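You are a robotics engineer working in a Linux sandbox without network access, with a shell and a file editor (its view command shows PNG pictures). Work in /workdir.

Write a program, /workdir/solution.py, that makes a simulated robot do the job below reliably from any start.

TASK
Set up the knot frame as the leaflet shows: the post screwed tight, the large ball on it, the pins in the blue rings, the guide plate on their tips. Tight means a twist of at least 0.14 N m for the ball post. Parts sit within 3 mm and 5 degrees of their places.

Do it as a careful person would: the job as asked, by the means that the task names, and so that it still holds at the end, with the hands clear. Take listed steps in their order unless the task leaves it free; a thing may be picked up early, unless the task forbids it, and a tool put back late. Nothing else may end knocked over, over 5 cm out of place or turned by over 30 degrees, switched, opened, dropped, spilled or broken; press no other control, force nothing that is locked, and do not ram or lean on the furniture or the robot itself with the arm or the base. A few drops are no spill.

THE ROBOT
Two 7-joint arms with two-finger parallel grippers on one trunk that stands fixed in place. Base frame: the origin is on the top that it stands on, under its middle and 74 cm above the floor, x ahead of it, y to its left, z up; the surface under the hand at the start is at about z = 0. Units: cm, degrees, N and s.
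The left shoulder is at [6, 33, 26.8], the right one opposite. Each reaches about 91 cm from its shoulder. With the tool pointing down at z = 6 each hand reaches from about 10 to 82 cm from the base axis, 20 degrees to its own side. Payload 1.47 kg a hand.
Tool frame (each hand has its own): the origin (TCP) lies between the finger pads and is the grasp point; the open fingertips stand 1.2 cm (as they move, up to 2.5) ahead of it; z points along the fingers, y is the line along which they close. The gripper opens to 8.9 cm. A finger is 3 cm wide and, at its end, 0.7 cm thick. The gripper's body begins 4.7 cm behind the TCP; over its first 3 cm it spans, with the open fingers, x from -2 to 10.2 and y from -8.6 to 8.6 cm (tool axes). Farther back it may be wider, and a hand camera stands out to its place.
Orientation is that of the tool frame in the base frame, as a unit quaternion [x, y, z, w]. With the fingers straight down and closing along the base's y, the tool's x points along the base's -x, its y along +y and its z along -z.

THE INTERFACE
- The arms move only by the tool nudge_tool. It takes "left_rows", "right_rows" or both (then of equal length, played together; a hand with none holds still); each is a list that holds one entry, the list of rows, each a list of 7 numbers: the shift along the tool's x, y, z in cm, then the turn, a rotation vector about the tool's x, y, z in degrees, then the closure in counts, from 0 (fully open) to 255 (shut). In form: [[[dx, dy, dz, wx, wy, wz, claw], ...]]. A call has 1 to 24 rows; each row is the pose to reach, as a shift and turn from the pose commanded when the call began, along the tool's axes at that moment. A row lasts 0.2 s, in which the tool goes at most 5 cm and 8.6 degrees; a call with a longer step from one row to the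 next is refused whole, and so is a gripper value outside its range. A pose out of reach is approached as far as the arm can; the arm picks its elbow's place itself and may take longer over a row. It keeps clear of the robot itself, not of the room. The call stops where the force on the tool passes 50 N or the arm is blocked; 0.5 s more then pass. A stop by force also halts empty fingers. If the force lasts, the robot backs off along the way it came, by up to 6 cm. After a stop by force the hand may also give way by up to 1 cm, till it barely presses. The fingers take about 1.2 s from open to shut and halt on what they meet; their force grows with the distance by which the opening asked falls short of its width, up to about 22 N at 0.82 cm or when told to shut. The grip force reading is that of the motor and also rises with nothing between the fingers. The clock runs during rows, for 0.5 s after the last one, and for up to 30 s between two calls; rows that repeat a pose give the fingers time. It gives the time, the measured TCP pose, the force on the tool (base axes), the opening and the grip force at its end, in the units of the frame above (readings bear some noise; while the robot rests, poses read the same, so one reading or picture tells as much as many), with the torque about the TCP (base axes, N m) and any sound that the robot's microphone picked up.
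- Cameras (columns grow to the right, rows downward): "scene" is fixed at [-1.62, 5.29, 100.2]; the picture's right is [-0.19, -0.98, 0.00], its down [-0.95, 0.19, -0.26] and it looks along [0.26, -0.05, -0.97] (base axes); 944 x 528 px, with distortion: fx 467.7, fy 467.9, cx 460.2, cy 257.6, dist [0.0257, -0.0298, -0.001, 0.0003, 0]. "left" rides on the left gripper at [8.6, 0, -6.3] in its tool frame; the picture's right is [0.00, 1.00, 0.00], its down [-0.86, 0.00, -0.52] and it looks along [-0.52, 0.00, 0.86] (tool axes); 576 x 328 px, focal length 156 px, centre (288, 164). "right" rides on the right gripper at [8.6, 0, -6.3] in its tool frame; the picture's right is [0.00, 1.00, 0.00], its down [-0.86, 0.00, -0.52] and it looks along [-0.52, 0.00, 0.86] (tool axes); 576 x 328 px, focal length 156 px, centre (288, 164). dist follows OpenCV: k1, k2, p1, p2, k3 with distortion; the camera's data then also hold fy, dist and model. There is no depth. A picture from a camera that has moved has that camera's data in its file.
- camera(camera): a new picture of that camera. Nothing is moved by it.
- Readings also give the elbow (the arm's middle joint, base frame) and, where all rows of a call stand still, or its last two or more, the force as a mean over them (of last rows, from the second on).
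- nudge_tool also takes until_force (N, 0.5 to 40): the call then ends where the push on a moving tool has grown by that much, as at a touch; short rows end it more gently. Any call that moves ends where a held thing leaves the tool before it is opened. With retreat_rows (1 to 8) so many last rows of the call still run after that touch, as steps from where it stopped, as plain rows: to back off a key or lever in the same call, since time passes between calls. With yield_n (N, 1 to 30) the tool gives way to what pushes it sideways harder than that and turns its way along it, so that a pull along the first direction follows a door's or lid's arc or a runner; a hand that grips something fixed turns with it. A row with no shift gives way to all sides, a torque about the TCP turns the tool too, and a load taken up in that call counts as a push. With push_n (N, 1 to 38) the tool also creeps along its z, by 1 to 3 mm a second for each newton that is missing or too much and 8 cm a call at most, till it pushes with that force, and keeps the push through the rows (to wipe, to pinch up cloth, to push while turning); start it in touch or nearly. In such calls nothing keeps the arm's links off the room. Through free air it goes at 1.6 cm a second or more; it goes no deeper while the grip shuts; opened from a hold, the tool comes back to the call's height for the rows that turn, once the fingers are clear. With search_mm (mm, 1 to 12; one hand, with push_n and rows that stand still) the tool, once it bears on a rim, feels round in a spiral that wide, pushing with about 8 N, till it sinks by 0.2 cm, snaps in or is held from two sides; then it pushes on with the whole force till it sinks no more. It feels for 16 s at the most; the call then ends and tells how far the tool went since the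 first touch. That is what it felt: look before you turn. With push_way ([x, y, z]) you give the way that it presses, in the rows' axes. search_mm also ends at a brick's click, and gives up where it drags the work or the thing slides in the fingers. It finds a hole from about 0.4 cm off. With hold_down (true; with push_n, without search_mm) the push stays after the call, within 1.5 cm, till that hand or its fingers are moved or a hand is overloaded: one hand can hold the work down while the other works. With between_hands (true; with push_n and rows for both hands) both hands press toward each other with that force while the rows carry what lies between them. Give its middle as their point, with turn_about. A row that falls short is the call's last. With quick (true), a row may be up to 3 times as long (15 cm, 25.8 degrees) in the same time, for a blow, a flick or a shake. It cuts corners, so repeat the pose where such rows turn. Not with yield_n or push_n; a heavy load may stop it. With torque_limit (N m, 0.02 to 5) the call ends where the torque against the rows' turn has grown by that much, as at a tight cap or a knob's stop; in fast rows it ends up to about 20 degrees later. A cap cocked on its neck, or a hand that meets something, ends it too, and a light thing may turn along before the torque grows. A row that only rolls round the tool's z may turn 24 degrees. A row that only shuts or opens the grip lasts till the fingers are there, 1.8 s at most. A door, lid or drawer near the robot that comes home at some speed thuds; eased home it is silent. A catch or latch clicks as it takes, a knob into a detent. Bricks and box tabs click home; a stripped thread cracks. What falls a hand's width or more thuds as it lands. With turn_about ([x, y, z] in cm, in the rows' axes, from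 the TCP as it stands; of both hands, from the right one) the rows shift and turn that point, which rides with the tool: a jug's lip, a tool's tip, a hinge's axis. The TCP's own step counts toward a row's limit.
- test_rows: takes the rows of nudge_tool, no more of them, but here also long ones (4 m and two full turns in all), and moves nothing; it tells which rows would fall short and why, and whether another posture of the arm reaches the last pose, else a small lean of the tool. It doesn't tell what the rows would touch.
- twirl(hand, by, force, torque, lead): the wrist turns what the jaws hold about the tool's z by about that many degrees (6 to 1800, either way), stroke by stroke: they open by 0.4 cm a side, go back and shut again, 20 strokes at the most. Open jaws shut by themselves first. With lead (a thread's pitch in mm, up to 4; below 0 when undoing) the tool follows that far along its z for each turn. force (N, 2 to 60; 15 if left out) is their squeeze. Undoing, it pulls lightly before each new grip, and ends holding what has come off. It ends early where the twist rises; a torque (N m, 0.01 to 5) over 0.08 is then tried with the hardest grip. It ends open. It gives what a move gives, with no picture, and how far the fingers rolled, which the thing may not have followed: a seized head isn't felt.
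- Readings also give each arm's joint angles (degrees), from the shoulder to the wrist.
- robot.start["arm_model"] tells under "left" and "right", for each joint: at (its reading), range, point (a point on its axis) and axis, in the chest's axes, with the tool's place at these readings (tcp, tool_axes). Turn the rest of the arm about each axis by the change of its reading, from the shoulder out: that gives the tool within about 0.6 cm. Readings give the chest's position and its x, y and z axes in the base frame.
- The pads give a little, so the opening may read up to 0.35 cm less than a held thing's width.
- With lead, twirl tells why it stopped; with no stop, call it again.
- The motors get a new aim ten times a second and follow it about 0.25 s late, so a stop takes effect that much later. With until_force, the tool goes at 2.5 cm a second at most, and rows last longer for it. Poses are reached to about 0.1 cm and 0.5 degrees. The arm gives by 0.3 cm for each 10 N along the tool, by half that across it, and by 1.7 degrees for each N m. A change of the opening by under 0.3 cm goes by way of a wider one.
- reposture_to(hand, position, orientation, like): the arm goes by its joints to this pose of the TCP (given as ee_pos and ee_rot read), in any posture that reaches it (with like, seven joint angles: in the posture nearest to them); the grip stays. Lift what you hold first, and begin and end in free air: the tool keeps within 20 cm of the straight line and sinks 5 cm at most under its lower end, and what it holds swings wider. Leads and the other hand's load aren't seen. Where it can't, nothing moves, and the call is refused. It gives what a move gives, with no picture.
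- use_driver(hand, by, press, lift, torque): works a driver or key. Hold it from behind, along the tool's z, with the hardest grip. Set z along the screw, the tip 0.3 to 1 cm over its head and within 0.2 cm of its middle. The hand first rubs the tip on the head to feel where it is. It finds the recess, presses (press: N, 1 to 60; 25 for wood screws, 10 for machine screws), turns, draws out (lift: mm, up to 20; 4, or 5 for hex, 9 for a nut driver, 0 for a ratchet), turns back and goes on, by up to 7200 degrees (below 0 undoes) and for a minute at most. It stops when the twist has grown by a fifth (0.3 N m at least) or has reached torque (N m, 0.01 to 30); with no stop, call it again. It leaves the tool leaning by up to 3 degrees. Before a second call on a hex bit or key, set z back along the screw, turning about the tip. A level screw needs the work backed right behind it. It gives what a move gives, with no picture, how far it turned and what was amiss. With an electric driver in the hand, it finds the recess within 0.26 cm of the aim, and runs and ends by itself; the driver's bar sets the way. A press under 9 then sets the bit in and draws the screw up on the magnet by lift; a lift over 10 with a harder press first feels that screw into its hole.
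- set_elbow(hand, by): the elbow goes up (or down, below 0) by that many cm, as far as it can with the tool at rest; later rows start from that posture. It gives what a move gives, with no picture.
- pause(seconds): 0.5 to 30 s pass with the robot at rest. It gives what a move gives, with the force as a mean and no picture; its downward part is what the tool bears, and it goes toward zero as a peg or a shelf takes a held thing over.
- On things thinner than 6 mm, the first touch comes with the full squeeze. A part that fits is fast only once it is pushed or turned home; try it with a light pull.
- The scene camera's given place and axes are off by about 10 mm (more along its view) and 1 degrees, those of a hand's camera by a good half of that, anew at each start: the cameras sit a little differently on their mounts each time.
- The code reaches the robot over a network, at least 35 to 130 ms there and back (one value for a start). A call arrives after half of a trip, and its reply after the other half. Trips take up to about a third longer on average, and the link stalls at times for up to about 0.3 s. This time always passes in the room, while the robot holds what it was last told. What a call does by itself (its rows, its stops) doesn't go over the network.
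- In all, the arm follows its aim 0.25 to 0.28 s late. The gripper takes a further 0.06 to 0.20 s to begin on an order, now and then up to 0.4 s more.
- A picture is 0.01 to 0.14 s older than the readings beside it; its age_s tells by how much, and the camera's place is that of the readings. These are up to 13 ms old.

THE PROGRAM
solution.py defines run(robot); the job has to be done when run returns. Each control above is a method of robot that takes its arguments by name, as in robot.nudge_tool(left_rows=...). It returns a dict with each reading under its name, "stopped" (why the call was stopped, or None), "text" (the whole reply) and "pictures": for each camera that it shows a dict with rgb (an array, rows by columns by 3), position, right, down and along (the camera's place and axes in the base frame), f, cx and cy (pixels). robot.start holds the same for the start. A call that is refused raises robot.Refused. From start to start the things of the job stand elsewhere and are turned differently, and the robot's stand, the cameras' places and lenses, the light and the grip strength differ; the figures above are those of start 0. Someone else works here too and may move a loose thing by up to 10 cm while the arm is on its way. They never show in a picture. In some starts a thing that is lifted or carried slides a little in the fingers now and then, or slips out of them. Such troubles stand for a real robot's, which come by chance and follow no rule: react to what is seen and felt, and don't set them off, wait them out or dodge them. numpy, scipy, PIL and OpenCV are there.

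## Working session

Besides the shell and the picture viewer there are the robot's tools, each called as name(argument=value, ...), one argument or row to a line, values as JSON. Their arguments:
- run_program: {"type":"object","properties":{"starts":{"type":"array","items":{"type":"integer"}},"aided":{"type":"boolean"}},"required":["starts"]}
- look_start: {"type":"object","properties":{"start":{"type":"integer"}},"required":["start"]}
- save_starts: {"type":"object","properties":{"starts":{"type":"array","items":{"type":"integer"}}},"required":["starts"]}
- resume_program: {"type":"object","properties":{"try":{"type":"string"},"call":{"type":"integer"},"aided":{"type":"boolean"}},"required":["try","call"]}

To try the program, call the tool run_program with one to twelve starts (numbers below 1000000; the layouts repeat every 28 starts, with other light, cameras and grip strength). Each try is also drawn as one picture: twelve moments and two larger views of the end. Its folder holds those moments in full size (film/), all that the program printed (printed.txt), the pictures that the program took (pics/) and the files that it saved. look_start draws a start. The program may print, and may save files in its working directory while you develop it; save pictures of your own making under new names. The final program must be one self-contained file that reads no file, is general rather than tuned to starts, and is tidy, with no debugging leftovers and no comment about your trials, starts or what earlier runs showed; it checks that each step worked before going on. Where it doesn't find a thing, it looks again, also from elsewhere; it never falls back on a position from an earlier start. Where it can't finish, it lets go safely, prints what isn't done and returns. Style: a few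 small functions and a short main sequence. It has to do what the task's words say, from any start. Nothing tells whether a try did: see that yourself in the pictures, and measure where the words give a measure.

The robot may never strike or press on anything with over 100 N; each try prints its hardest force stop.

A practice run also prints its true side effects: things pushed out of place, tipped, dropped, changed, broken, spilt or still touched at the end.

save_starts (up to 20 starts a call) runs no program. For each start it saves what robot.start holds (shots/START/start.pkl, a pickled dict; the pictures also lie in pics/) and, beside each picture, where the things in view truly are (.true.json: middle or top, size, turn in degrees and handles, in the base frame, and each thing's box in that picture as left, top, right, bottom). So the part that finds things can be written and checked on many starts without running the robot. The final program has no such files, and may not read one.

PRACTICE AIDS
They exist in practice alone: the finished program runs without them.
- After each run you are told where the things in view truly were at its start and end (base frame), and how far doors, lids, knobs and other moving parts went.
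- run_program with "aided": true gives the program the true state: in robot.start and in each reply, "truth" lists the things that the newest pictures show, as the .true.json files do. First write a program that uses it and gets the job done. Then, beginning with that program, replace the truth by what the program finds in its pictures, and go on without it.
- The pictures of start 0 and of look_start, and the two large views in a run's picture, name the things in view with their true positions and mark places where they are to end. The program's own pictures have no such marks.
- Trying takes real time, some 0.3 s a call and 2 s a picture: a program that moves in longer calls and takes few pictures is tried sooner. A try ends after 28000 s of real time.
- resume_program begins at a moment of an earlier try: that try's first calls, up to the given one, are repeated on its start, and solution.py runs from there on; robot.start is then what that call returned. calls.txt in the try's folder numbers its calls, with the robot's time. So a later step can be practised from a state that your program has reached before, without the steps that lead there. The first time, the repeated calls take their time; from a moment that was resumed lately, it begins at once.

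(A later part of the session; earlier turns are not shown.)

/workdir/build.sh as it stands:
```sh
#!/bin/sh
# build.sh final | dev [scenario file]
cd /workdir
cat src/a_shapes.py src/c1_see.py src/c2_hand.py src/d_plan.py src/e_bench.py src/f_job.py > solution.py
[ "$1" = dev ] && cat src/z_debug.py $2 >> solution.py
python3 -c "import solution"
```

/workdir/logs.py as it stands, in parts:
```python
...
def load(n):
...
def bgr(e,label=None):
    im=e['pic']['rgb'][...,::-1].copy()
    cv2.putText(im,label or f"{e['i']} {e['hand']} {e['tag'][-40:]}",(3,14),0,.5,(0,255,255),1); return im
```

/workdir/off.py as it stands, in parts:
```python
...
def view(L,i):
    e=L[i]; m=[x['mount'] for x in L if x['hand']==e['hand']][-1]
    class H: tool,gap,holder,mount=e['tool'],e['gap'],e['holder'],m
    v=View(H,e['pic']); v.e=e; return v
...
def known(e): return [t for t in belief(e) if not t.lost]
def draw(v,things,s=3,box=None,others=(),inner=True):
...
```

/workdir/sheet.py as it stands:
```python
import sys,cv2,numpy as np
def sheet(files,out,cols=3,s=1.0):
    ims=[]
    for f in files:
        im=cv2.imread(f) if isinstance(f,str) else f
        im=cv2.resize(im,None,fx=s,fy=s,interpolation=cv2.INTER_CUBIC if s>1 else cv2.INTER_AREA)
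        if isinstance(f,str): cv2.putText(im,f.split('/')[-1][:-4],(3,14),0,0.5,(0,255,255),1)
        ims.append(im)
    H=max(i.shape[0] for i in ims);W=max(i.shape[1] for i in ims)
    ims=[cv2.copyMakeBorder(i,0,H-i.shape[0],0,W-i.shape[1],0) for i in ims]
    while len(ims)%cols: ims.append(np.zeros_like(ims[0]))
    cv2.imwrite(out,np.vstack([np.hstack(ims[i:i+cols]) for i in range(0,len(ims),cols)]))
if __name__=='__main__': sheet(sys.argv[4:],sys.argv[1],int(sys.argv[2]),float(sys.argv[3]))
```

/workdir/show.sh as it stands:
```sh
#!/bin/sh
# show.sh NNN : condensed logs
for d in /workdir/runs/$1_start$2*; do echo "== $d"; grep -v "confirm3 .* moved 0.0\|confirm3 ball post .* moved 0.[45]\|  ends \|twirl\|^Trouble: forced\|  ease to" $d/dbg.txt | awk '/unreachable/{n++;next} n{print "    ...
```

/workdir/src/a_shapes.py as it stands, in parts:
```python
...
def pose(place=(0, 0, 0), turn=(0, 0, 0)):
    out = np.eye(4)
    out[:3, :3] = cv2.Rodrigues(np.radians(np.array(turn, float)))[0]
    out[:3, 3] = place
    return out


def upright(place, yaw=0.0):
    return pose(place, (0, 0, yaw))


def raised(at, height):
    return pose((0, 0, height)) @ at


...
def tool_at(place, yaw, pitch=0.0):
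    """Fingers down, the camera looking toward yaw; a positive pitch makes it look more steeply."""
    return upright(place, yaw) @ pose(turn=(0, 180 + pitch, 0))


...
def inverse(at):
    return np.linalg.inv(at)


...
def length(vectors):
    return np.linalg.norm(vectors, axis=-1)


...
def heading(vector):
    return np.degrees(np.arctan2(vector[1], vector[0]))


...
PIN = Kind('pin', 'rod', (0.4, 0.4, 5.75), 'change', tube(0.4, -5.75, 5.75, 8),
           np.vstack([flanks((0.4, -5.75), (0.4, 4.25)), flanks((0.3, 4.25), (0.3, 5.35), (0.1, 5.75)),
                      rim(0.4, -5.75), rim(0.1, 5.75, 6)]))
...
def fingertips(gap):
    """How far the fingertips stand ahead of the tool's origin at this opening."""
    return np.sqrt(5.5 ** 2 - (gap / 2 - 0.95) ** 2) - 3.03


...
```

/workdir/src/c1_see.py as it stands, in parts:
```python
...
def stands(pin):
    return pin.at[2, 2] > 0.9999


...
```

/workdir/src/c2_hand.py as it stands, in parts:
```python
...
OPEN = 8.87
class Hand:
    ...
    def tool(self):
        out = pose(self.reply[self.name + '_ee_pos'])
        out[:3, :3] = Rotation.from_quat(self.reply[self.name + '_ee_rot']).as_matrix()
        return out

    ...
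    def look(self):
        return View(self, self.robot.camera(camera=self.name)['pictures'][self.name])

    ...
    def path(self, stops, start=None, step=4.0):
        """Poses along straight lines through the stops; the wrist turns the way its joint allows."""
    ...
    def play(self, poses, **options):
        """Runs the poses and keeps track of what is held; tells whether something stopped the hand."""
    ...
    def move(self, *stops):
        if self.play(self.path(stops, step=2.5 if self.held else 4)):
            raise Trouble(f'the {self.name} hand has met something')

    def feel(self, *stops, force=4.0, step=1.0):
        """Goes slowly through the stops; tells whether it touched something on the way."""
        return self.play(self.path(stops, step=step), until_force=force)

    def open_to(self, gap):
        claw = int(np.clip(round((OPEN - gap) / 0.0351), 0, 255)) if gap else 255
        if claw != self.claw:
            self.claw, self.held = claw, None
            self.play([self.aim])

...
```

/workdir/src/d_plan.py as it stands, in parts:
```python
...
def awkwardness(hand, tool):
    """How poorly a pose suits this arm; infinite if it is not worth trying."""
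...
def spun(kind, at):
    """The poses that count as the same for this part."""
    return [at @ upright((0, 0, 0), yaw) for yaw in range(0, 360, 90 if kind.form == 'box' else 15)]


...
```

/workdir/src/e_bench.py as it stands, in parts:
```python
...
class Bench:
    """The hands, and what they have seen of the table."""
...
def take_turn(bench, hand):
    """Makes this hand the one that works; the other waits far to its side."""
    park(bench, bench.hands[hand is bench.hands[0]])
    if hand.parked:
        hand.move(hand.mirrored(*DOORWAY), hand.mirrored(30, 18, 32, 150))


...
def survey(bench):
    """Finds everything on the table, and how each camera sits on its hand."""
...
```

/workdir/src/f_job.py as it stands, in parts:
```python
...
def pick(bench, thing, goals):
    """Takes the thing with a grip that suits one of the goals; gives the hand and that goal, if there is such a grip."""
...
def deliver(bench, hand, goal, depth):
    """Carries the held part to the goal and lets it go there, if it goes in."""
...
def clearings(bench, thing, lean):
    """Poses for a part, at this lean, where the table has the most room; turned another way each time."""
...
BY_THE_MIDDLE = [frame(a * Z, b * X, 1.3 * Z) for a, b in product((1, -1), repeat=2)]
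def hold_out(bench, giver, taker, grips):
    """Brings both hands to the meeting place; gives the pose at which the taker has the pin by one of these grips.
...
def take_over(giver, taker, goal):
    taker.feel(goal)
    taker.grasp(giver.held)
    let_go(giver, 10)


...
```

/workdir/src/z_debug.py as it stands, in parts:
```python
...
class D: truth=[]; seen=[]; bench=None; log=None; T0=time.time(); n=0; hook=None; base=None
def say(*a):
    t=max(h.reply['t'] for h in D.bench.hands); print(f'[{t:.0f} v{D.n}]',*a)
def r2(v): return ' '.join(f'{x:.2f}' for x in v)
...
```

```bash
cd /workdir && ./show.sh 024 11 130 | head -150
```

```text
== /workdir/runs/024_start11
[74] SURVEY 0.12 0.46 0.52 -0.01 -0.51 -0.10 | 0.51 -0.26 -1.25 -0.38 0.37 0.11 |
    base .04 -.03 yaw -.0;  rack .01 -.05 yaw .1; block -.08 .11 -.05 yaw -.2;  post .03 -.01 .19;  ball .06 .04; plate .07 .08 ya
[74] PICK pin block at 15.02 7.01 1.25 right yaw -130 lean -0,-0 open 8.2 room 2.5
[116]     stop 28.37 -5.95 4.01 aim 28.35 -5.96 3.75 gap 5.58 
[136] PICK ball post at 15.93 -2.01 1.79 right yaw 180 lean 0,0 open 4.8 room 3.0
[162] FORCED DROP ball post 28.32 -6.00 9.09
[193]   locate ball post True [0.73, 0.75, 0.73, -0.06] 20.31 -5.84 1.10 tilt 90 err 0.01 -0.04 0 tilt 90.0/90 head 3/-87.0
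[206]   locate ball post True [0.83, 0.82, 0.84, 0.34, 0.43, 0.34, 0.83] 20.31 -5.79 1.10 tilt 90 err 0.01 0.01 0 tilt 90.0/90 hea
[206] PICK ball post at 20.31 -5.79 1.10 right yaw -177 lean 0,-30 open 4.8 room 0.4
[219]     signs 0 0 
[219]   confirm1 ball post 0.84 moved 0.16 err 0.18 0.01 0 tilt 90.0/90 head 3/-87.0
[222]     signs 0 0 
[222]   confirm1 ball post 0.64 moved 0.05 err 0.19 -0.03 0 tilt 90.0/90 head 1/-87.0
[225]   confirm1 ball post 0 LOST err 0.19 -0.03 0 tilt 90.0/90 head 1/-87.0
Trouble: the ball post does not lie as it did
[257]     signs 0.02 0 
[257]   locate ball post True [0.73, 0.73, 0.51, 0.51, 0.57, 0.47, 0.73] 20.34 -5.82 1.10 tilt 90 err 0.04 -0.02 0 tilt 90.0/90 he
[272]   locate ball post True [0.83, 0.83, 0.82, 0.43, 0.33, 0.33, 0.83] 20.32 -5.78 1.10 tilt 90 err 0.02 0.02 0 tilt 90.0/90 hea
[287] PICK ball post at 20.32 -5.78 1.10 left yaw -177 lean -0,-30 open 4.8 room 0.4
[294]     signs 0 0 
[297]     signs 0 0 
[300]   confirm1 ball post 0 LOST err 0.02 0.06 0 tilt 90.0/90 head 4/-87.0
Trouble: the ball post does not lie as it did
[332]     signs 0.02 0.01 
[332]   locate ball post True [0.78, 0.79, 0.78, 0.78] 20.37 -5.84 1.10 tilt 90 err 0.07 -0.04 0 tilt 90.0/90 head -175/-87.0
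[345]   locate ball post True [0.96, 0.96, 0.96, 0.96] 20.34 -5.78 1.10 tilt 90 err 0.04 0.02 0 tilt 90.0/90 head 4/-87.0
[345] PICK ball post at 20.34 -5.78 1.10 left yaw -176 lean 0,-30 open 4.8 room 0.3
[358]     signs 0 0 
[361]     signs 0 0 
[364]   confirm1 ball post 0 LOST err 0.03 0.06 0 tilt 90.0/90 head 3/-87.0
Trouble: the ball post does not lie as it did
[396]     signs 0.01 0.01 
[396]   locate ball post True [0.83, 0.52, 0.82, 0.83] 20.36 -5.81 1.10 tilt 90 err 0.06 -0.01 0 tilt 90.0/90 head -175/-87.0
[410]   locate ball post True [0.95, 0.95, 0.45, 0.95] 20.34 -5.76 1.10 tilt 90 err 0.04 0.04 0 tilt 90.0/90 head 4/-87.0
[426] PICK ball post at 20.34 -5.76 1.10 right yaw -176 lean 0,-30 open 4.8 room 0.3
[433]     signs 0 0 
[436]     signs 0 0 
[439]   confirm1 ball post 0 LOST err 0.13 0.04 0 tilt 90.0/90 head 3/-87.0
Trouble: the ball post does not lie as it did
[472]     signs 0.01 0 
[472]   locate ball post True [0.74, 0.74, 0.75, 0.5, 0.57, 0.42, 0.74] 20.35 -5.81 1.10 tilt 90 err 0.05 -0.01 0 tilt 90.0/90 hea
[486]   locate ball post True [0.84, 0.85, 0.84, 0.43, 0.47, 0.5, 0.84] 20.32 -5.78 1.10 tilt 90 err 0.02 0.02 0 tilt 90.0/90 head
[486] PICK ball post at 20.32 -5.78 1.10 right yaw 2 lean 0,45 open 4.8 room 0.3
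[494]     signs 0.01 0 
[497]     signs 0 0 
[500]     signs 0 0 
[500]   confirm1 ball post 0.90 moved 0.19 err 0.09 0.02 0 tilt 90.0/90 head 4/-87.0
[506]   grip 0.91 change -0.01 0 -0.34 err 0.09 0.04 -0.41 tilt 89.9/90 head 4/-86.0
[513]   grip 0.89 change 0.01 0 -0.09 err 0.17 -0.23 0.01 tilt 0.4/3
[519]     stop 26.61 -4.29 7.86 aim 26.62 -4.30 6.89 gap 2.16 
[525]     stop 26.67 -4.26 7.82 aim 26.66 -4.32 6.89 gap 2.16 
[531]     stop 26.56 -4.36 7.86 aim 26.56 -4.35 6.89 gap 2.16 
[536]     stop 26.55 -4.27 7.85 aim 26.56 -4.22 6.89 gap 2.16 
[543]     stop 26.79 -4.47 7.10 aim 26.68 -4.38 6.89 gap 2.16 
[564] PICK ball post at 28.29 -5.99 5.81 right yaw -130 lean -0,0 open 3.6 room 1.5
[706] PICK large ball at 41.76 -1.06 1.90 right yaw -120 lean 0,0 open 6.4 room 2.0
[734]     stop 28.32 -5.97 10.18 aim 28.35 -5.94 9.99 gap 3.75 
[755] PICK pin at 26.50 -19.24 6.15 right yaw 150 lean 0,0 open 3.4 room 2.5
[776] FORCED DROP pin 26.41 -3.83 16.83
[811]   locate pin True [0.82, 0.62, 0.77, 0.82, 0.62, 0.84, -0.04] 33.37 1.70 0.40 tilt 90 err -0.03 -0.10 0 tilt 90.0/90 head 14
[826]   locate pin True [0.8] 33.45 1.78 0.40 tilt 90 err 0.05 -0.02 0 tilt 90.0/90 head 147/-120.0
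[826] PICK pin at 33.45 1.78 0.40 right yaw 147 lean 0,0 open 2.1 room 0.9
[838]   confirm1 pin 0.88 moved 0.16 err -0.03 0.12 0 tilt 90.0/90 head 146/-120.0
[844]   confirm1 pin 0.84 moved 0.30 err -0.25 0.27 0 tilt 90.0/90 head 146/-120.0
[861]   held out right [ 90.   0. -45.] end [180. -45.   0.] J7 94 24
[866]     pinch 0.0 34.01 6.66 27.70
[871]     pinch 0.04 34.05 6.39 27.48
[876]     pinch 0.04 34.03 6.15 27.16
[881]     pinch 0.01 34.04 5.87 26.78
[885]     pinch 0.02 34.04 5.58 26.62
[890]     pinch 0.79 34.02 5.28 26.35
[895]     pinch 0.78 34.09 5.00 25.95
[904]   taken 0.83 0.05 0 4.94 0 0 -1.00 err 0.02 0 0.16 tilt 45.2/135 head 90/-150.0
[916]   held out left [180. -45.   0.] middle [-90.  -0.  45.] J7 18 -25
[926]   taken 0.76 -0.05 0 1.28 1.00 0 0 err -0.03 0.06 0.10 tilt 45.2/135 head 90/-150.0
[938]   held out right [ 90.   0. -45.] end [180. -45.   0.] J7 104 24
[944]     pinch 0.01 33.79 6.91 27.64
[948]     pinch 0.0 33.93 6.48 27.28
[953]     pinch 0.0 34.05 6.17 26.98
[958]     pinch 0.01 34.07 5.93 26.77
[963]     pinch 0.01 34.08 5.75 26.61
[967]     pinch 0.58 34.02 5.28 26.06
[972]     pinch 0.61 33.94 4.99 25.79
[981]   taken 0.8 -0.04 0 4.98 0 0 -1.00 err 0 0.15 -0.09 tilt 45.1/135 head 90/-150.0
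[992]   grip 0.91 change 0 0 0 err 0 0.05 -0.19 tilt 45.1/135 head 90/-150.0
[997]   grip 0.94 change 0 0 0 err -0.02 0 -0.25
[1027] PICK pin at 30.04 -21.11 6.15 left yaw 150 lean 0,0 open 3.4 room 2.5
[1052] FORCED DROP pin 26.50 -8.00 11.91
[1080]   locate pin True [0.58, 0.55, 0.6, 0.31, 0.4, 0.15, 0.52] 26.35 -8.01 6.95 tilt 0 err 0.05 -0.01 -0.05
[1094]   locate pin True [0.57] 26.35 -8.01 6.95 tilt 0 err 0.05 -0.01 -0.05
[1106] PICK pin at 33.57 -22.98 6.15 right yaw 150 lean 0,0 open 3.4 room 2.5
[1129] FORCED DROP pin 30.28 -3.95 11.96
[1173]   locate pin True [0.19, 0.39, 0.02, 0.35, 0.54, 0.27, 0.59] 30.31 -3.96 6.95 tilt 0 err 0.01 0.04 -0.05
[1187]   locate pin True [0.64] 30.31 -3.96 6.95 tilt 0 err 0.01 0.04 -0.05
[1200] PICK pin at 37.11 -24.86 6.15 right yaw -120 lean 0,0 open 3.4 room 3.0
[1219] FORCED DROP pin 30.30 -7.85 14.62
[1264]   locate pin True [0.89, 0.71, 0.68, 0.69, 0.68, 0.65, 0.04] 36.61 -5.38 0.40 tilt 90 err 0.21 0.02 0 tilt 90.0/90 head -11
[1281]   locate pin True [0.9] 36.37 -6.18 0.40 tilt 90 err -0.03 -0.78 0 tilt 90.0/90 head 66/-23.0
[1281] PICK pin at 36.37 -6.18 0.40 left yaw 66 lean 0,0 open 1.5 room 0.6
[1297]   confirm1 pin 0.92 moved 0.17 err -0.04 -0.65 0 tilt 90.0/90 head 66/-23.0
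[1300]   confirm1 pin 0.80 moved 0.16 err -0.04 -0.81 0 tilt 90.0/90 head 65/-23.0
[1316]   held out left [90. -0. 44.] end [180.  45.  -0.] J7 -70 60
[1321]     pinch 0.01 34.16 -6.55 27.84
[1325]     pinch 0.01 33.97 -6.28 27.55
[1330]     pinch 0.0 34.01 -6.06 27.23
[1335]     pinch 0.0 33.95 -5.80 26.94
[1339]     pinch 0.03 33.97 -5.58 26.63
[1344]     pinch 0.0 33.94 -5.22 26.33
[1349]     pinch 0.8 33.99 -4.95 26.06
[1354]     pinch 0.78 33.95 -4.66 25.84
[1362]   taken 0.81 0.02 0 4.96 0 0 -1.00 err -0.03 -0.19 0.14 tilt 45.0/135 head -90/7.0
[1367]   held out right [-180.   45.   -0.] middle [90. -0. 45.] J7 63 -60
[1377]   taken 0.78 0.11 0 1.29 1.00 0 0 err -0.10 -0.17 0.09 tilt 44.8/135 head -90/7.0
[1389]   held out left [-90.   0. -45.] end [180.  45.  -0.] J7 92 59
[1394]     pinch 0.01 34.09 -6.75 27.67
[1399]     pinch 0.03 34.09 -6.50 27.37
[1404]     pinch 0.0 34.05 -6.15 27.06
[1408]     pinch 0.0 34.14 -5.98 26.84
[1413]     pinch 0.03 34.22 -5.77 26.70
[1418]     pinch 0.6 34.11 -5.35 26.21
[1423]     pinch 0.59 34.11 -5.04 26.00
[1432]   taken 0.8 -0.01 0 4.94 0 0 -1.00 err -0.08 -0.13 -0.07 tilt 44.9/135 head -90/7.0
[1443]   grip 0.84 change 0 0 0 err -0.08 -0.13 -0.07 tilt 44.9/135 head -90/7.0
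[1450]   grip 0.93 change 0 0 0 err 0.02 -0.06 -0.40
[1482] PICK guide plate at 34.37 4.68 0.50 right yaw -121 lean 0,-0 open 8.0 room 3.0
[1490]   confirm1 guide plate 0.73 moved 1.00 err 0.05 0.01 0 yaw -0.0
[1505] FORCED DROP guide plate 28.17 -5.95 15.88
[1535]   locate guide plate True [0.94, 0.94, 0.94, 0.45, 0.94, 0.44, -0.07] 13.78 8.38 0.50 tilt 0 err -0.12 0.08 0 yaw 0.1
[1549]   locate guide plate True [0.85, 0.85, 0.86, 0.21, 0.27, 0.19, 0.85] 13.84 8.32 0.50 tilt 0 err -0.06 0.02 0 yaw 0.1
[1549] PICK guide plate at 13.84 8.32 0.50 right yaw -117 lean 0,0 open 8.0 room 2.2
real 1283
```

```bash
cd /workdir && ./show.sh 024 '1/' 130 >/dev/null 2>&1; for s in 1 6; do echo == $s; grep -v "pinch\|signs\|  ends \|twirl\|^Trouble: forced\|  ease to\|confirm3 .* moved" runs/024_start$s/dbg.txt | awk '/unreachable/{n++;next} n{print "   (" n " unreachable)";n=0} {print}' | sed 's/ real [0-9]*$//; s/ F \[.*\] gap/ gap/; s/ 0\.00/ 0/g; s/ -0\.00/ 0/g; s/ [0-9.]*s$//; s/ v[0-9]*\]/]/' | cut -c1-140 | awk '/PICK pin at/{p=1} p' | head -90; done
```

```text
== 1
[794] PICK pin at 21.51 -14.25 6.15 left yaw 150 lean 0,0 open 3.4 room 2.5
[821] FORCED DROP pin 21.06 1.16 11.94
[842]   confirm3 large ball -0.04 LOST err -17.09 23.87 6.73
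[853]   locate large ball True [0.62, 0.61, 0.21, 0.62, -0.05] 40.44 -25.13 1.90 tilt 0 err 0.04 -0.23 0
[881]   locate large ball True [0.85, 0.85, 0.85] 40.43 -24.96 1.90 tilt 0 err 0.03 -0.06 0
[908]   locate pin True [0.71, 0.35, 0.33, 0.32, 0.52, 0.53, 0.1] 29.11 2.11 1.64 tilt 89 err 0.11 -0.09 0.04 tilt 88.6/90 head 160/-111.0
[924]   locate pin True [0.77] 29.05 2.13 1.63 tilt 88 err 0.05 -0.07 0.03 tilt 88.1/90 head 158/-111.0
[924] PICK large ball at 40.43 -24.96 1.90 left yaw 15 lean 0,0 open 6.4 room 2.3
Trouble: something is in the way to the large ball
[984]   locate large ball True [0.81, 0.81, 0.81] 40.43 -24.93 1.90 tilt 0 err 0.03 -0.03 0
[997]   locate large ball True [0.84, 0.84, 0.84] 40.43 -24.95 1.90 tilt 0 err 0.03 -0.05 0
[997] PICK large ball at 40.43 -24.95 1.90 right yaw 45 lean 0,0 open 5.1 room 1.2
[1032]     stop 23.22 -0.82 10.23 aim 23.30 -0.95 9.95 gap 3.75 
[1054] PICK pin at 29.05 2.13 1.63 right yaw 158 lean 0,0 open 1.5 room 0.5
[1066]   confirm1 pin 0.86 moved 0.18 err -0.07 -0.20 0.03 tilt 88.1/90 head 157/-111.0
[1090]   held out right [ 90.  -0. -43.] end [-180.  -45.   -0.] J7 109 57
[1130]   taken 0.81 -0.03 0 4.86 0 0 -1.00 err -0.01 0.21 0.15 tilt 45.5/135 head 90/-173.0
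[1142]   held out left [-180.  -45.    0.] middle [-90.   0.  45.] J7 60 -19
[1153]   taken 0.76 0.16 0 1.30 1.00 0 0 err 0.01 -0.07 -0.15 tilt 44.7/135 head 90/-173.0
[1166]   held out right [ 90.   0. -45.] end [180. -45.   0.] J7 118 56
[1210]   taken 0.79 0.12 0 4.89 0 0 -1.00 err 0.04 0.10 0.13 tilt 45.2/135 head 90/-173.0
[1221]   grip 0.88 change 0 0 0 err 0.04 0.10 0.13 tilt 45.2/135 head 90/-173.0
[1226]   grip 0.92 change 0 0 0 err 0.01 -0.06 -0.34
[1235]     stop 21.09 1.08 13.97 aim 21.18 1.10 12.89 gap 0.79 
[1262] PICK pin at 25.04 -16.13 6.15 left yaw 150 lean 0,0 open 3.4 room 2.5
[1288] FORCED DROP pin 22.99 -8.79 17.86
[1324]   locate pin True [0.91, 0.54, 0.5, 0.77, 0.28, 0.51, 0.06] 25.87 -10.51 2.16 tilt 84 err 0.07 -0.01 -0.04 tilt 83.9/97 head -101/173
[1340]   locate pin True [0.84] 25.82 -10.57 2.07 tilt 82 err 0.02 -0.07 -0.13 tilt 81.9/97 head -101/173.0
[1340] PICK pin at 25.82 -10.57 2.07 left yaw 79 lean 0,0 open 3.4 room 1.0
[1378]   held out left [-90.   0. -53.] end [180.  45.  -0.] J7 63 67
[1422]   taken 0.79 0.08 0 4.95 0 0 -1.00 err 0.08 0.25 -0.06 tilt 45.0/45 head -90/-23.0
[1434]   grip 0.76 change 0 0 0 err 0.08 0.25 -0.06 tilt 45.0/45 head -90/-23.0
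[1441]   grip 0.94 change 0 0 0 err -0.02 0.05 -0.29
[1450]     stop 21.25 -3.16 14.12 aim 21.32 -3.14 12.95 gap 0.79 
[1477] PICK pin at 28.57 -18.00 6.15 right yaw 150 lean 0,0 open 3.4 room 2.5
[1497] FORCED DROP pin 26.80 -7.50 17.97
[1526]   locate pin True [0.94, 0.94, 0.94, 0.84, 0.94, 0.94, 0.07] 25.08 -12.04 0.40 tilt 90 err 0.08 -0.04 0 tilt 90.0/90 head 136/48.0
[1541]   locate pin True [0.83] 24.99 -12.14 0.40 tilt 90 err -0.01 -0.14 0 tilt 90.0/90 head 135/48.0
[1541] SHOVE pin 24.99 -12.14 0.40
[1541]   shoved False
[1541] PICK pin at 32.11 -19.87 6.15 right yaw 150 lean 0,0 open 3.4 room 3.0
[1567] FORCED DROP pin 29.24 -11.48 16.67
[1596]   locate pin True [0.29, 0.69, 0.4, 0.63, 0.57, -1.2, 0.31] 27.69 -17.42 2.52 tilt 84 err 0.09 -0.22 -0.08 tilt 84.0/90 head 148/60.0
[1610]   locate pin True [0.76] 27.85 -17.39 2.42 tilt 88 err 0.25 -0.19 -0.18 tilt 88.4/90 head 150/60.0
[1610] SHOVE pin 24.99 -12.14 0.40
[1610]   shoved False
[1610] SHOVE pin 27.85 -17.39 2.42
[1622]     stop 31.80 -19.76 5.05 aim 31.62 -19.59 4.93 gap 0.0 
[1625]   shoved True
[1658]   locate pin True [0.87, -0.38, 0.78, 0.54, 0.91, 0.25, -0.63] 26.05 -16.26 2.88 tilt 85 err 0.45 -0.26 0.28 tilt 85.0/90 head -28/60
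[1672]   locate pin True [0.76] 25.77 -16.19 2.98 tilt 81 err 0.17 -0.19 0.38 tilt 81.2/90 head -28/60.0
[1672] SHOVE pin 24.99 -12.14 0.40
[1672]   shoved False
[1672] PICK pin at 25.77 -16.19 2.98 right yaw 152 lean 0,0 open 3.4 room 0.1
[1708]   held out right [ 90.   0. -54.] end [180. -45.  -0.] J7 119 -22
[1733]     stop 34.12 5.68 26.75 aim 33.98 5.49 26.46 gap 0.02 stopped in row 3 (left hand): the held thing left the tool; the commanded pos
[1752]   taken 0.88 -0.06 0 5.04 0 0 -1.00 err 0.06 -0.06 -0.28 tilt 44.5/45 head 90/27.0
[1764]   grip 0.90 change 0 0 0 err 0.06 -0.06 -0.28 tilt 44.5/45 head 90/27.0
[1768]   grip 0.90 change 0 0 0 err 0.03 -0.01 -0.24
[1776]     stop 25.19 0.90 14.24 aim 25.26 0.99 13.04 gap 0.8 
[1804] SHOVE pin 24.99 -12.14 0.40
[1804]   shoved False
Trouble: there is no way to get the pins in the blue rings
[1819] SHOVE pin 24.99 -12.14 0.40
[1819]   shoved False
Trouble: there is no way to get the pins in the blue rings
[1834] SHOVE pin 24.99 -12.14 0.40
[1834]   shoved False
Trouble: there is no way to get the pins in the blue rings
[1849] SHOVE pin 24.99 -12.14 0.40
[1849]   shoved False
Trouble: there is no way to get the pins in the blue rings
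[1864] SHOVE pin 24.99 -12.14 0.40
[1864]   shoved False
Trouble: there is no way to get the pins in the blue rings
[1878] SHOVE pin 24.99 -12.14 0.40
[1878]   shoved False
Trouble: there is no way to get the pins in the blue rings
Not done: the pins in the blue rings
Not done: the guide plate on their tips
real 1455
== 6
[850] PICK pin at 21.52 -24.25 6.15 right yaw 150 lean 0,0 open 3.4 room 2.5
[871] FORCED DROP pin 21.25 -9.05 15.91
[924]   locate pin True [0.84, 0.46, 0.84, 0.73, 0.42, 0.35, 0.11] 26.39 -6.52 1.93 tilt 87 err -0.01 -0.22 0.33 tilt 87.0/90 head 165/-104.
[939]   locate pin True [0.85] 26.67 -6.41 1.67 tilt 87 err 0.27 -0.11 0.07 tilt 87.0/90 head 166/-104.0
[939] PICK pin at 26.67 -6.41 1.67 left yaw 166 lean 0,0 open 2.1 room 0.6
[949]   confirm1 pin 0.87 moved 0.24 err 0.09 -0.28 0.07 tilt 87.0/90 head 166/-104.0
[952]   confirm1 pin 0.85 moved 0.40 err -0.31 -0.30 0.07 tilt 87.0/90 head 166/-104.0
[955]   confirm1 pin 0.91 moved 0.32 err -0.63 -0.24 0.07 tilt 87.0/90 head 166/-104.0
[956]     stop 30.67 -7.63 3.56 aim 30.43 -7.67 3.54 gap 2.1 
[974]   held out left [-90.   0. -42.] end [180.  45.  -0.] J7 74 -5
[1021]   taken 0.78 0.04 0 4.88 0 0 -1.00 err -0.03 0.05 0.03 tilt 45.0/135 head -90/-8.0
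[1033]   held out right [-180.   45.    0.] middle [90.  0. 45.] J7 -11 -65
[1043]   taken 0.78 0.01 0 1.34 1.00 0 0 err -0.05 0.02 0.04 tilt 45.2/135 head -90/-7.0
[1055]   held out left [-90.  -0. -45.] end [180.  45.   0.] J7 79 -6
[1098]   taken 0.79 -0.03 0 4.89 0 0 -1.00 err -0.12 0.15 -0.08 tilt 45.3/135 head -90/-7.0
[1109]   grip 0.87 change 0 0 0 err -0.12 0.15 -0.08 tilt 45.3/135 head -90/-7.0
[1114]   grip 0.93 change 0 0 0 err 0.01 0 -0.25
[1158] PICK pin at 25.05 -26.13 6.15 left yaw 150 lean 0,0 open 3.4 room 2.5
[1179] FORCED DROP pin 21.27 -13.10 12.06
[1224]   locate pin True [0.72, 0.71, 0.85, 0.73, 0.73, 0.64, 0.02] 22.59 -21.38 0.40 tilt 90 err 0.19 0.22 0 tilt 90.0/90 head 144/-125.0
[1253]   locate pin True [0.62] 23.97 -23.04 0.40 tilt 90 err 1.57 -1.44 0 tilt 90.0/90 head -39/-125.0
[1253] SHOVE pin 23.97 -23.04 0.40
[1253]   shoved False
[1253] PICK pin at 28.58 -28.01 6.15 left yaw 150 lean 0,0 open 3.4 room 2.5
[1278] FORCED DROP pin 23.76 -18.25 19.00
[1324]   locate pin True [0.85, 0.85, 0.85, 0.86, 0.86, 0.87, 0.19] 21.69 -19.39 0.40 tilt 90 err -0.01 0.41 0 tilt 90.0/90 head 153/-116.0
[1353]   locate pin True [0.88] 22.11 -20.14 0.40 tilt 90 err 0.41 -0.34 0 tilt 90.0/90 head 153/-116.0
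[1353] SHOVE pin 22.11 -20.14 0.40
[1372]   shoved True
[1417]   locate pin True [0.61, 0.84, 0.87, 0.79, 0.87, 0.85, 0.88] 18.50 -18.60 0.40 tilt 90 err -0.10 -0.30 0 tilt 90.0/90 head 153/-116.0
[1448]   locate pin True [0.89] 18.49 -18.34 0.40 tilt 90 err -0.11 -0.04 0 tilt 90.0/90 head 152/-116.0
[1448] PICK pin at 18.49 -18.34 0.40 left yaw 152 lean 0,0 open 2.1 room 0.9
[1459]   confirm1 pin 0.86 moved 0.21 err -0.05 -0.24 0 tilt 90.0/90 head 153/-116.0
[1482]   held out left [90. -0. 45.] end [-180.   45.   -0.] J7 -19 10
[1509]     stop 34.03 -5.33 26.62 aim 33.97 -5.12 26.38 gap 2.7 
[1529]   taken 0.82 -0.04 0 5.04 0 0 -1.00 err 0.03 0.16 -0.12 tilt 45.2/135 head -90/112.0
[1533]   held out right [-180.   45.    0.] middle [90. -0. 45.] J7 0 -22
[1543]   taken 0.74 0.03 0 1.37 1.00 0 0 err 0.04 0.16 -0.18 tilt 44.8/135 head -89/112.0
[1556]   held out left [-90.   0. -45.] end [180.  45.  -0.] J7 111 8
[1602]   taken 0.8 0.01 0 5.00 0 0 -1.00 err -0.03 0.12 -0.16 tilt 45.0/45 head -90/72.0
[1613]   grip 0.89 change 0 0 0 err -0.03 0.12 -0.16 tilt 45.0/45 head -90/72.0
[1620]   grip 0.95 change 0 0 0 err 0.03 0 -0.32
[1650] SHOVE pin 23.97 -23.04 0.40
[1650]   shoved False
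[1650] PICK pin at 32.11 -29.89 6.15 right yaw 135 lean 0,0 open 3.4 room 3.0
[1672] FORCED DROP pin 25.20 -8.96 12.03
[1701]   locate pin True [0.92, 0.58, 0.95, 0.95, 0.83, 0.52, 0.03] 32.97 -10.14 0.40 tilt 90 err 0.07 -0.14 0 tilt 90.0/90 head -89/-1.0
[1718]   locate pin True [0.91] 33.00 -10.10 0.40 tilt 90 err 0.10 -0.10 0 tilt 90.0/90 head -92/-1.0
[1718] PICK pin at 33.00 -10.10 0.40 right yaw -92 lean 0,0 open 2.1 room 1.6
[1731]     stop 32.93 -6.59 2.54 aim 32.94 -6.61 2.56 gap 2.16 
[1750]   held out right [ 90.   0. -45.] end [-180.  -45.    0.] J7 73 62
[1797]   taken 0.8 0.01 0 4.92 0 0 -1.00 err 0 -0.24 -0.26 tilt 45.0/45 head 90/-155.0
[1808]   grip 0.79 change 0 0 0 err 0 -0.24 -0.26 tilt 45.0/45 head 90/-155.0
[1811]   grip 0.91 change 0 0 0 err -0.02 0 -0.39
[1841] SHOVE pin 23.97 -23.04 0.40
[1841]   shoved False
Trouble: there is no way to get the pins in the blue rings
[1855] SHOVE pin 23.97 -23.04 0.40
[1855]   shoved False
Trouble: there is no way to get the pins in the blue rings
[1869] SHOVE pin 23.97 -23.04 0.40
[1869]   shoved False
Trouble: there is no way to get the pins in the blue rings
[1884] SHOVE pin 23.97 -23.04 0.40
[1884]   shoved False
Trouble: there is no way to get the pins in the blue rings
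[1898] SHOVE pin 23.97 -23.04 0.40
[1898]   shoved False
Trouble: there is no way to get the pins in the blue rings
[1912] SHOVE pin 23.97 -23.04 0.40
[1912]   shoved False
Trouble: there is no way to get the pins in the blue rings
Not done: the pins in the blue rings
Not done: the guide plate on their tips
real 1527
```

```bash
cd /workdir && cat logs.py off.py | head -80; ls runs/024_start1/film | head -20
```

```text
import pickle,glob,cv2,numpy as np,os
def load(n):
    "n: run number or 'NNN_startS'"
    d=glob.glob(f'/workdir/runs/{int(n):03d}_*' if str(n).isdigit() else f'/workdir/runs/{n}')[0]
    if os.path.exists(d+'/log.pkl'): L=pickle.load(open(d+'/log.pkl','rb'))
    else:
        L=[]; f=open(d+'/log.pkls','rb')
        while True:
            try: L.append(pickle.load(f))
            except Exception: break
    for i,e in enumerate(L):
        e['i']=i
        if 'png' in e['pic']: e['pic']['rgb']=cv2.imdecode(e['pic']['png'],1)
    return L
def bgr(e,label=None):
    im=e['pic']['rgb'][...,::-1].copy()
    cv2.putText(im,label or f"{e['i']} {e['hand']} {e['tag'][-40:]}",(3,14),0,.5,(0,255,255),1); return im
import numpy as np,cv2,time,types,sys
from logs import load,bgr
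from sheet import sheet
np.set_printoptions(suppress=True,precision=2,linewidth=200)
exec(''.join(open(f'src/{f}.py').read() for f in('a_shapes','c1_see','c2_hand','d_plan','e_bench','f_job')))
KINDS={k.name:k for k in(BASE,RACK,LEAFLET,BLOCK,POST,BALL,PLATE,PIN)}
NAMES={BLOCK:'pin block',POST:'ball post',BALL:'large core ball',PLATE:'guide plate',PIN:'frame pin'}
def view(L,i):
    e=L[i]; m=[x['mount'] for x in L if x['hand']==e['hand']][-1]
    class H: tool,gap,holder,mount=e['tool'],e['gap'],e['holder'],m
    v=View(H,e['pic']); v.e=e; return v
def belief(e): return [Thing(KINDS[n],a,l) for n,a,l in e['belief']]
def known(e): return [t for t in belief(e) if not t.lost]
def draw(v,things,s=3,box=None,others=(),inner=True):
    im=cv2.resize(v.rgb[...,::-1].astype(np.uint8),None,fx=s,fy=s,interpolation=cv2.INTER_CUBIC)
    for t in things:
        p,px,ac,_=v.outline(t.kind,t.at,[o for o in list(things)+list(others) if o is not t],inner)
        for q in px: cv2.circle(im,tuple(np.round(((q+.5)*s-.5)*16).astype(int)),12,(0,255,0),-1,cv2.LINE_AA,4)
    if box:
        c=(v.pixels(things[0].at[:3,3])*s).astype(int); c=np.clip(c,box//2,np.array(im.shape[1::-1])-box//2); im=im[c[1]-box//2:c[1]+box//2,c[0]-box//2:c[0]+box//2]
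    cv2.putText(im,str(v.e['i']),(3,14),0,.5,(0,255,255),1)
    return im
class FakeRobot:
    class Refused(Exception): pass
def bench_at(L,i,parked=(False,False)):
    b=Bench.__new__(Bench); T=belief(L[i])
    b.fixtures=b.base,b.rack,b.leaflet=T[:3]; b.parts=T[3:]; b.block,b.post,b.ball,b.plate=T[3:7]; b.pins=T[7:]
    cl=[e['clutter'] for e in L if e.get('clutter') is not None]; b.clutter=cl[0].astype(float) if cl else robot_body(); b.tried=[]; b.surveyed=True; b.tight=False
    b.hands=[]
    for n,p in zip(('left','right'),parked):
        h=Hand.__new__(Hand); h.name=n; h.side=1 if n=='left' else -1; h.shoulder=np.array([6,33.*h.side,26.8]); h.parked=p; h.held=None; b.hands.append(h)
    return b
def replay_views(L,idx):
    H={n:types.SimpleNamespace(mount=np.zeros(6)) for n in('left','right')}
    class HH:
        def __init__(s,n): s.name=n; s.mount=np.zeros(6)
    H={n:HH(n) for n in('left','right')}; V=[]
    for i in idx:
        e=L[i]; h=H[e['hand']]; h.tool,h.gap,h.holder=e['tool'],e['gap'],e['holder']; v=View(h,e['pic']); v.e=e; V.append(v)
    return V,list(H.values())
00_0s.png
01_60s.png
02_102s.png
03_174s.png
04_253s.png
05_407s.png
06_567s.png
07_938s.png
08_1104s.png
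09_1367s.png
10_1599s.png
11_1888s.png
```

```bash
cd /workdir && cat sheet.py && cat > t38.py <<'E'
from off import *
ims=[]
for n in ('024_start1','024_start6'):
    L=load(n)
    idx=[e['i'] for e in L if 'search' in e['tag']]
    e=L[-1]
    lying=[t for t in known(e) if t.kind is PIN and not stands(t)]
    print(n,[(t.at[:3,3],heading(t.at[:3,2])) for t in lying])
    # views nearest to the pin
    c=sorted(range(len(L)),key=lambda i: length(L[i]['tool'][:3,3]-lying[0].at[:3,3]) if i>idx[len(idx)//2] else 1e9)[:2]
    for i in c:
        v=view(L,i); ims.append(draw(v,lying,s=1.5))
cv2.imwrite('v/a.png',np.vstack([np.hstack(ims[:2]),np.hstack(ims[2:])]))
L=load('024_start13')
ims=[bgr(e) for e in L if 'approach' in e['tag']][4:8]
cv2.imwrite('v/b.png',np.vstack([np.hstack(ims[:2]),np.hstack(ims[2:])]))
E
python3 t38.py
```

```text
import sys,cv2,numpy as np
def sheet(files,out,cols=3,s=1.0):
    ims=[]
    for f in files:
        im=cv2.imread(f) if isinstance(f,str) else f
        im=cv2.resize(im,None,fx=s,fy=s,interpolation=cv2.INTER_CUBIC if s>1 else cv2.INTER_AREA)
        if isinstance(f,str): cv2.putText(im,f.split('/')[-1][:-4],(3,14),0,0.5,(0,255,255),1)
        ims.append(im)
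    H=max(i.shape[0] for i in ims);W=max(i.shape[1] for i in ims)
    ims=[cv2.copyMakeBorder(i,0,H-i.shape[0],0,W-i.shape[1],0) for i in ims]
    while len(ims)%cols: ims.append(np.zeros_like(ims[0]))
    cv2.imwrite(out,np.vstack([np.hstack(ims[i:i+cols]) for i in range(0,len(ims),cols)]))
if __name__=='__main__': sheet(sys.argv[4:],sys.argv[1],int(sys.argv[2]),float(sys.argv[3]))
024_start1 [(array([ 24.99, -12.14,   0.4 ]), np.float64(134.66279159229617))]
024_start6 [(array([ 23.97, -23.04,   0.4 ]), np.float64(-39.02256686660523))]
```

View /workdir/v/a.png

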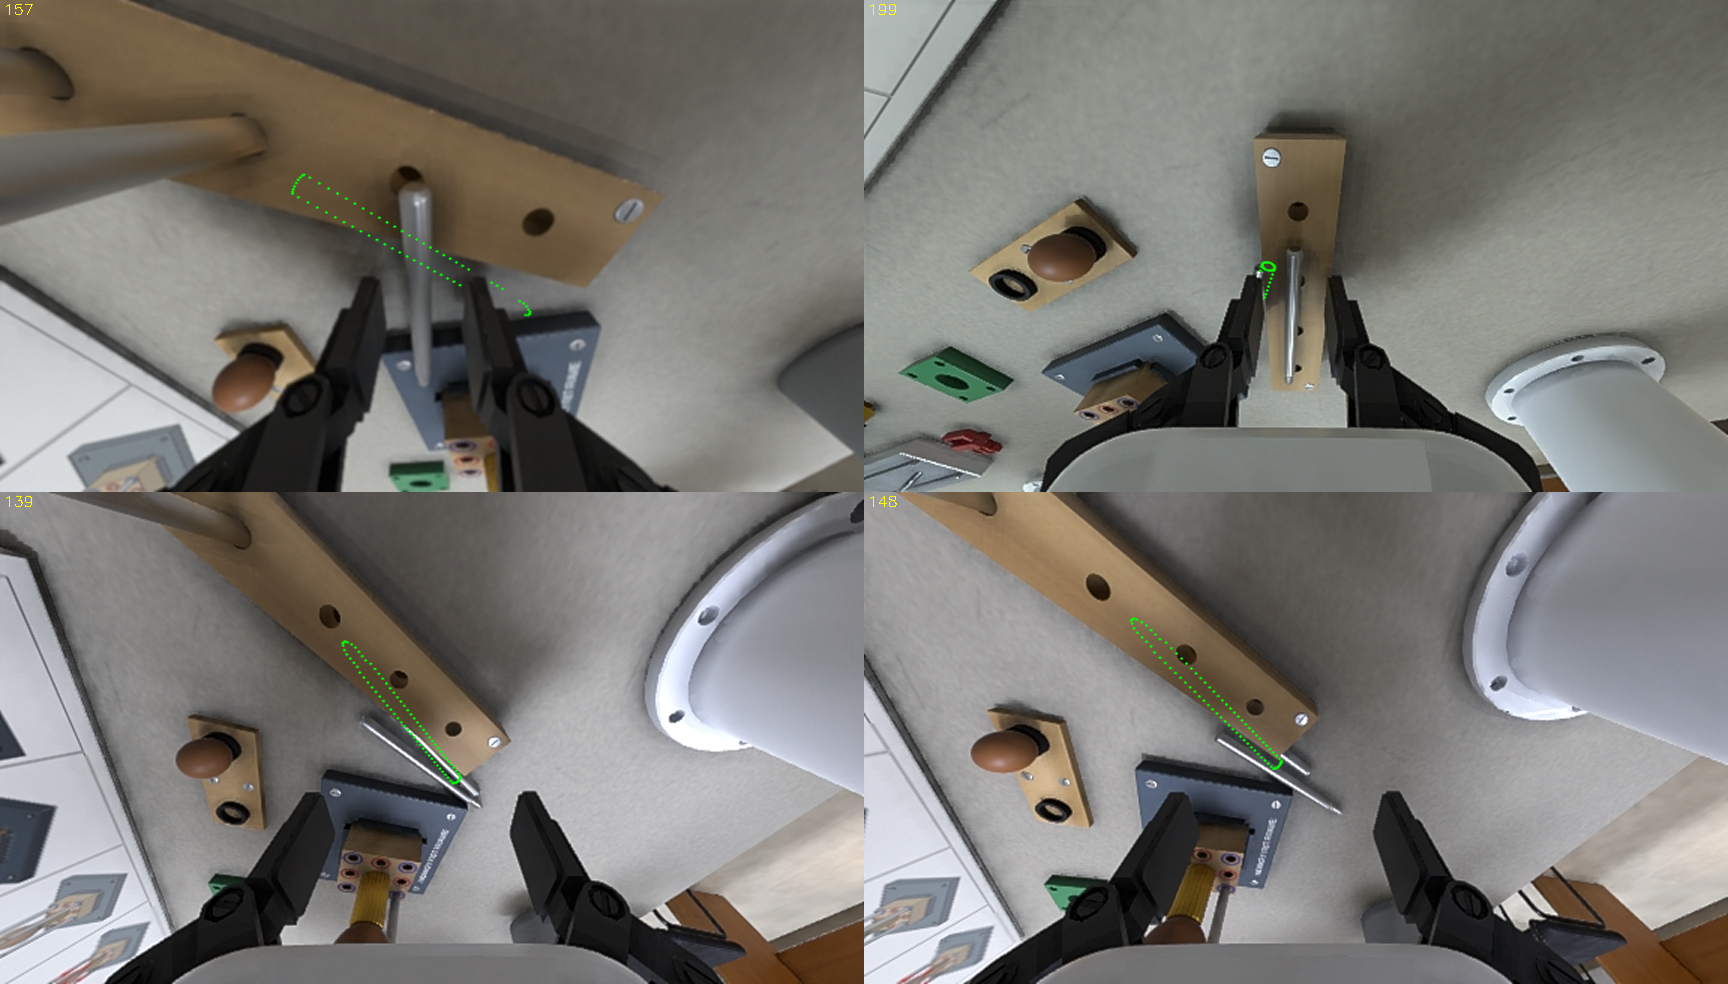

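```bash
cd /workdir && cat scen/regrip.py
cat > scen/drag.py <<'E'
def lay(bench, pin, at):
    hand, _ = pick(bench, pin, [raised(pin.at, 10)])
    other = bench.hands[hand is bench.hands[0]]
    take_over(hand, other, hold_out(bench, hand, other, BY_THE_MIDDLE))
    take_turn(bench, other)
    goals = [g for a in (at, at @ pose(turn=(0, 180, 0))) for g in spun(PIN, a)]
    deliver(bench, other, min(goals, key=lambda g: awkwardness(other, g @ inverse(other.grip))), 0)
    return other
def truth_pin(hand, near):
    hand.open_to(OPEN); hand.look()
    t = min((t for t in D.truth if t['name'] == 'frame pin' and t['tilt'] > 45), key=lambda t: length(np.array(t['centre']) - near))
    return np.array(t['centre']), t['yaw'] + 90
def scenario(robot):
    bench = Bench(robot); survey(bench)
    pin = bench.pins[0]
    at = clearings(bench, pin, pose(turn=(0, 90, 0)))[0]
    hand = lay(bench, pin, raised(at, 0.1))
    c, yaw = truth_pin(hand, at[:3, 3]); say('laid', r2(c), yaw, 'wanted', r2(at[:3, 3]), heading(at[:3, 2]))
    for rel, dist, force, along, turn in [(0, 3, 4, 0, 0), (180, 3, 4, 3, 0), (90, 2, 4, 0, 0), (270, 2, 4, 3, 0), (20, 3, 8, 0, 0), (200, 3, 2, 0, 0), (90, 3, 4, 0, 90), (180, 3, 4, 0, 90)]:
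        line = upright(c * (1, 1, 0), yaw)
        start = min((raised(line @ tool_at((along, 0, 0), t + turn), fingertips(0) + 0.3) for t in (0, 180)), key=lambda t: awkwardness(hand, t))
        way = (line @ upright((0, 0, 0), rel))[:3, 0] * dist
        hand.move(raised(start, 4)); hand.open_to(0)
        touched = hand.feel(start, step=0.3); z = hand.tool[2, 3]
        hand.play(hand.path([pose(way) @ hand.aim], step=0.4), push_n=force)
        say('  text', hand.reply['text'][:0], hand.reply[hand.name + '_ft_force'], hand.reply['stopped'], 'z', round(z, 2), round(hand.tool[2, 3], 2))
        hand.aim = hand.tool
        hand.move(raised(hand.aim, 6))
        c2, yaw2 = truth_pin(hand, c)
        say('DRAG', rel, dist, force, along, turn, touched, 'moved (pin frame)', r2(line[:3, :3].T @ (c2 - c)), 'yaw', (yaw2 - yaw + 90) % 180 - 90)
        c, yaw = c2, yaw + (yaw2 - yaw + 90) % 180 - 90
E
./build.sh dev scen/drag.py
```

```text
def scenario(robot):
    bench=Bench(robot); survey(bench); seat_block(bench); take_stock(bench)
    G=globals(); real=G['take_by_the_end']
    for i in range(2):
        pin=min((p for p in bench.pins if not bench.seated(p)),key=lambda p:apart(p.at,bench.base.at)); corner=min(bench.vacant(bench.seats(PIN)),key=lambda at:at[0,3])
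        hands=bench.hands; ways=transfers([hands[i]],pin,[raised(pin.at,10)],bench.obstacles(pin),[])
        T=G['transfers']; G['transfers']=lambda *a:ways or T(*a); hand=pick(bench,pin,[raised(pin.at,10)])[0]; G['transfers']=T
        n=[0]
        def first_butt(b,g,t):
            if n[0]==0: g.grip=g.grip@pose(turn=(0,180,0))
            n[0]+=1; return real(b,g,t)
        G['take_by_the_end']=first_butt
        hand=regrip(bench,hand)
        goal=endings(hand,PIN,hand.grip,spun(PIN,raised(corner,1.2)),bench.obstacles(pin))[0][1]
        deliver(bench,hand,goal,1.3); pin.at=corner; take_stock(bench)
```

run_program(
  starts=[1,13],
  aided=true,
)

```text
start 1: the program ran to its end; ended at 267 s after 125 calls; force stops 0; side effects: none; picture: runs/025_start1/film.png
truly, at the start (base frame, cm): pin block middle [20.1, 18.4, 1.3], turned -73.0 degrees; large core ball middle [33.0, 5.5, 1.9], turned -119.0 degrees; frame pin middle [21.5, -14.2, 6.2], turned 90.0 degrees; frame pin middle [25.0, -16.1, 6.2], turned 90.0 degrees; frame pin middle [28.6, -17.9, 6.2], turned 90.0 degrees; frame pin middle [32.1, -19.8, 6.2], turned 90.0 degrees; guide plate middle [31.2, 14.0, 0.5], turned -3.0 degrees; ball post middle [24.7, -27.3, 1.6], turned -91.0 degrees; knot frame leaflet middle [52.7, -6.9, 13.3], turned -87.0 degrees; small core ball middle [35.3, -7.9, 2.1], turned 90.0 degrees; spindle cap middle [38.8, 29.0, 0.9], turned -90.0 degrees; thumb nut middle [32.8, 30.0, 0.8], turned -90.0 degrees; red buckle tongue middle [22.9, 27.2, 0.7], turned -10.0 degrees; short post middle [32.1, 38.6, 3.1], turned 96.0 degrees; green bobbin middle [40.3, 43.5, 2.2], turned 90.0 degrees
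truly, at the end (base frame, cm): pin block middle [20.1, 18.4, 1.3], turned -73.0 degrees; large core ball middle [33.0, 5.5, 1.9], turned -119.0 degrees; frame pin middle [21.5, -14.2, 6.2], turned 90.0 degrees; frame pin middle [25.0, -16.1, 6.2], turned 90.0 degrees; frame pin middle [28.6, -17.9, 6.2], turned 90.0 degrees; frame pin middle [24.9, 10.2, 0.4], turned -51.0 degrees; guide plate middle [32.3, 14.2, 0.5], turned 1.0 degrees; ball post middle [24.7, -27.3, 1.6], turned -91.0 degrees; red buckle tongue middle [22.9, 27.2, 0.7], turned -10.0 degrees; thumb nut middle [32.8, 30.0, 0.8], turned -90.0 degrees; small core ball middle [35.3, -7.9, 2.1], turned 90.0 degrees; spindle cap middle [38.8, 29.0, 0.9], turned -90.0 degrees; short post middle [32.1, 38.6, 3.1], turned 96.0 degrees; knot frame leaflet middle [52.7, -6.9, 13.3], turned -87.0 degrees; green bobbin middle [40.3, 43.5, 2.2], turned 90.0 degrees; bobbin spindle middle [39.8, 52.4, 4.2], turned 90.0 degrees

start 13: the program ran to its end; ended at 287 s after 129 calls; force stops 0; side effects: none; picture: runs/025_start13/film.png
truly, at the start (base frame, cm): pin block middle [20.5, 4.8, 1.3], turned 1.0 degrees; large core ball middle [40.1, -2.6, 1.9], turned 163.0 degrees; frame pin middle [26.5, -24.2, 6.2], turned 90.0 degrees; frame pin middle [30.0, -26.0, 6.2], turned 90.0 degrees; frame pin middle [33.6, -27.9, 6.2], turned 90.0 degrees; frame pin middle [37.1, -29.8, 6.2], turned 90.0 degrees; guide plate middle [34.9, 7.7, 0.5], turned 85.0 degrees; ball post middle [31.2, 0.1, 1.6], turned -58.0 degrees; spindle cap middle [43.8, 19.0, 0.9], turned -90.0 degrees; thumb nut middle [37.8, 20.0, 0.8], turned -90.0 degrees; knot frame leaflet middle [60.2, -15.8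, 13.3], turned -105.0 degrees; red buckle tongue middle [27.9, 17.2, 0.7], turned -10.0 degrees; small core ball middle [40.3, -17.9, 2.1], turned 90.0 degrees; short post middle [37.1, 28.7, 3.1], turned 96.0 degrees; green bobbin middle [45.3, 33.5, 2.2], turned 90.0 degrees
truly, at the end (base frame, cm): pin block middle [20.5, 4.8, 1.3], turned 1.0 degrees; large core ball middle [40.1, -2.6, 1.9], turned 163.0 degrees; frame pin middle [26.5, -24.2, 6.2], turned 90.0 degrees; frame pin middle [30.0, -26.0, 6.2], turned 90.0 degrees; frame pin middle [33.6, -27.9, 6.2], turned 90.0 degrees; frame pin middle [12.0, -8.1, 0.4], turned -90.0 degrees; guide plate middle [34.9, 7.7, 0.5], turned 85.0 degrees; ball post middle [31.2, 0.1, 1.6], turned -58.0 degrees; small core ball middle [40.3, -17.9, 2.1], turned 90.0 degrees; red buckle tongue middle [27.9, 17.2, 0.7], turned -10.0 degrees; thumb nut middle [37.8, 20.0, 0.8], turned -90.0 degrees; spindle cap middle [43.8, 19.0, 0.9], turned -90.0 degrees; short post middle [37.1, 28.7, 3.1], turned 96.0 degrees
```

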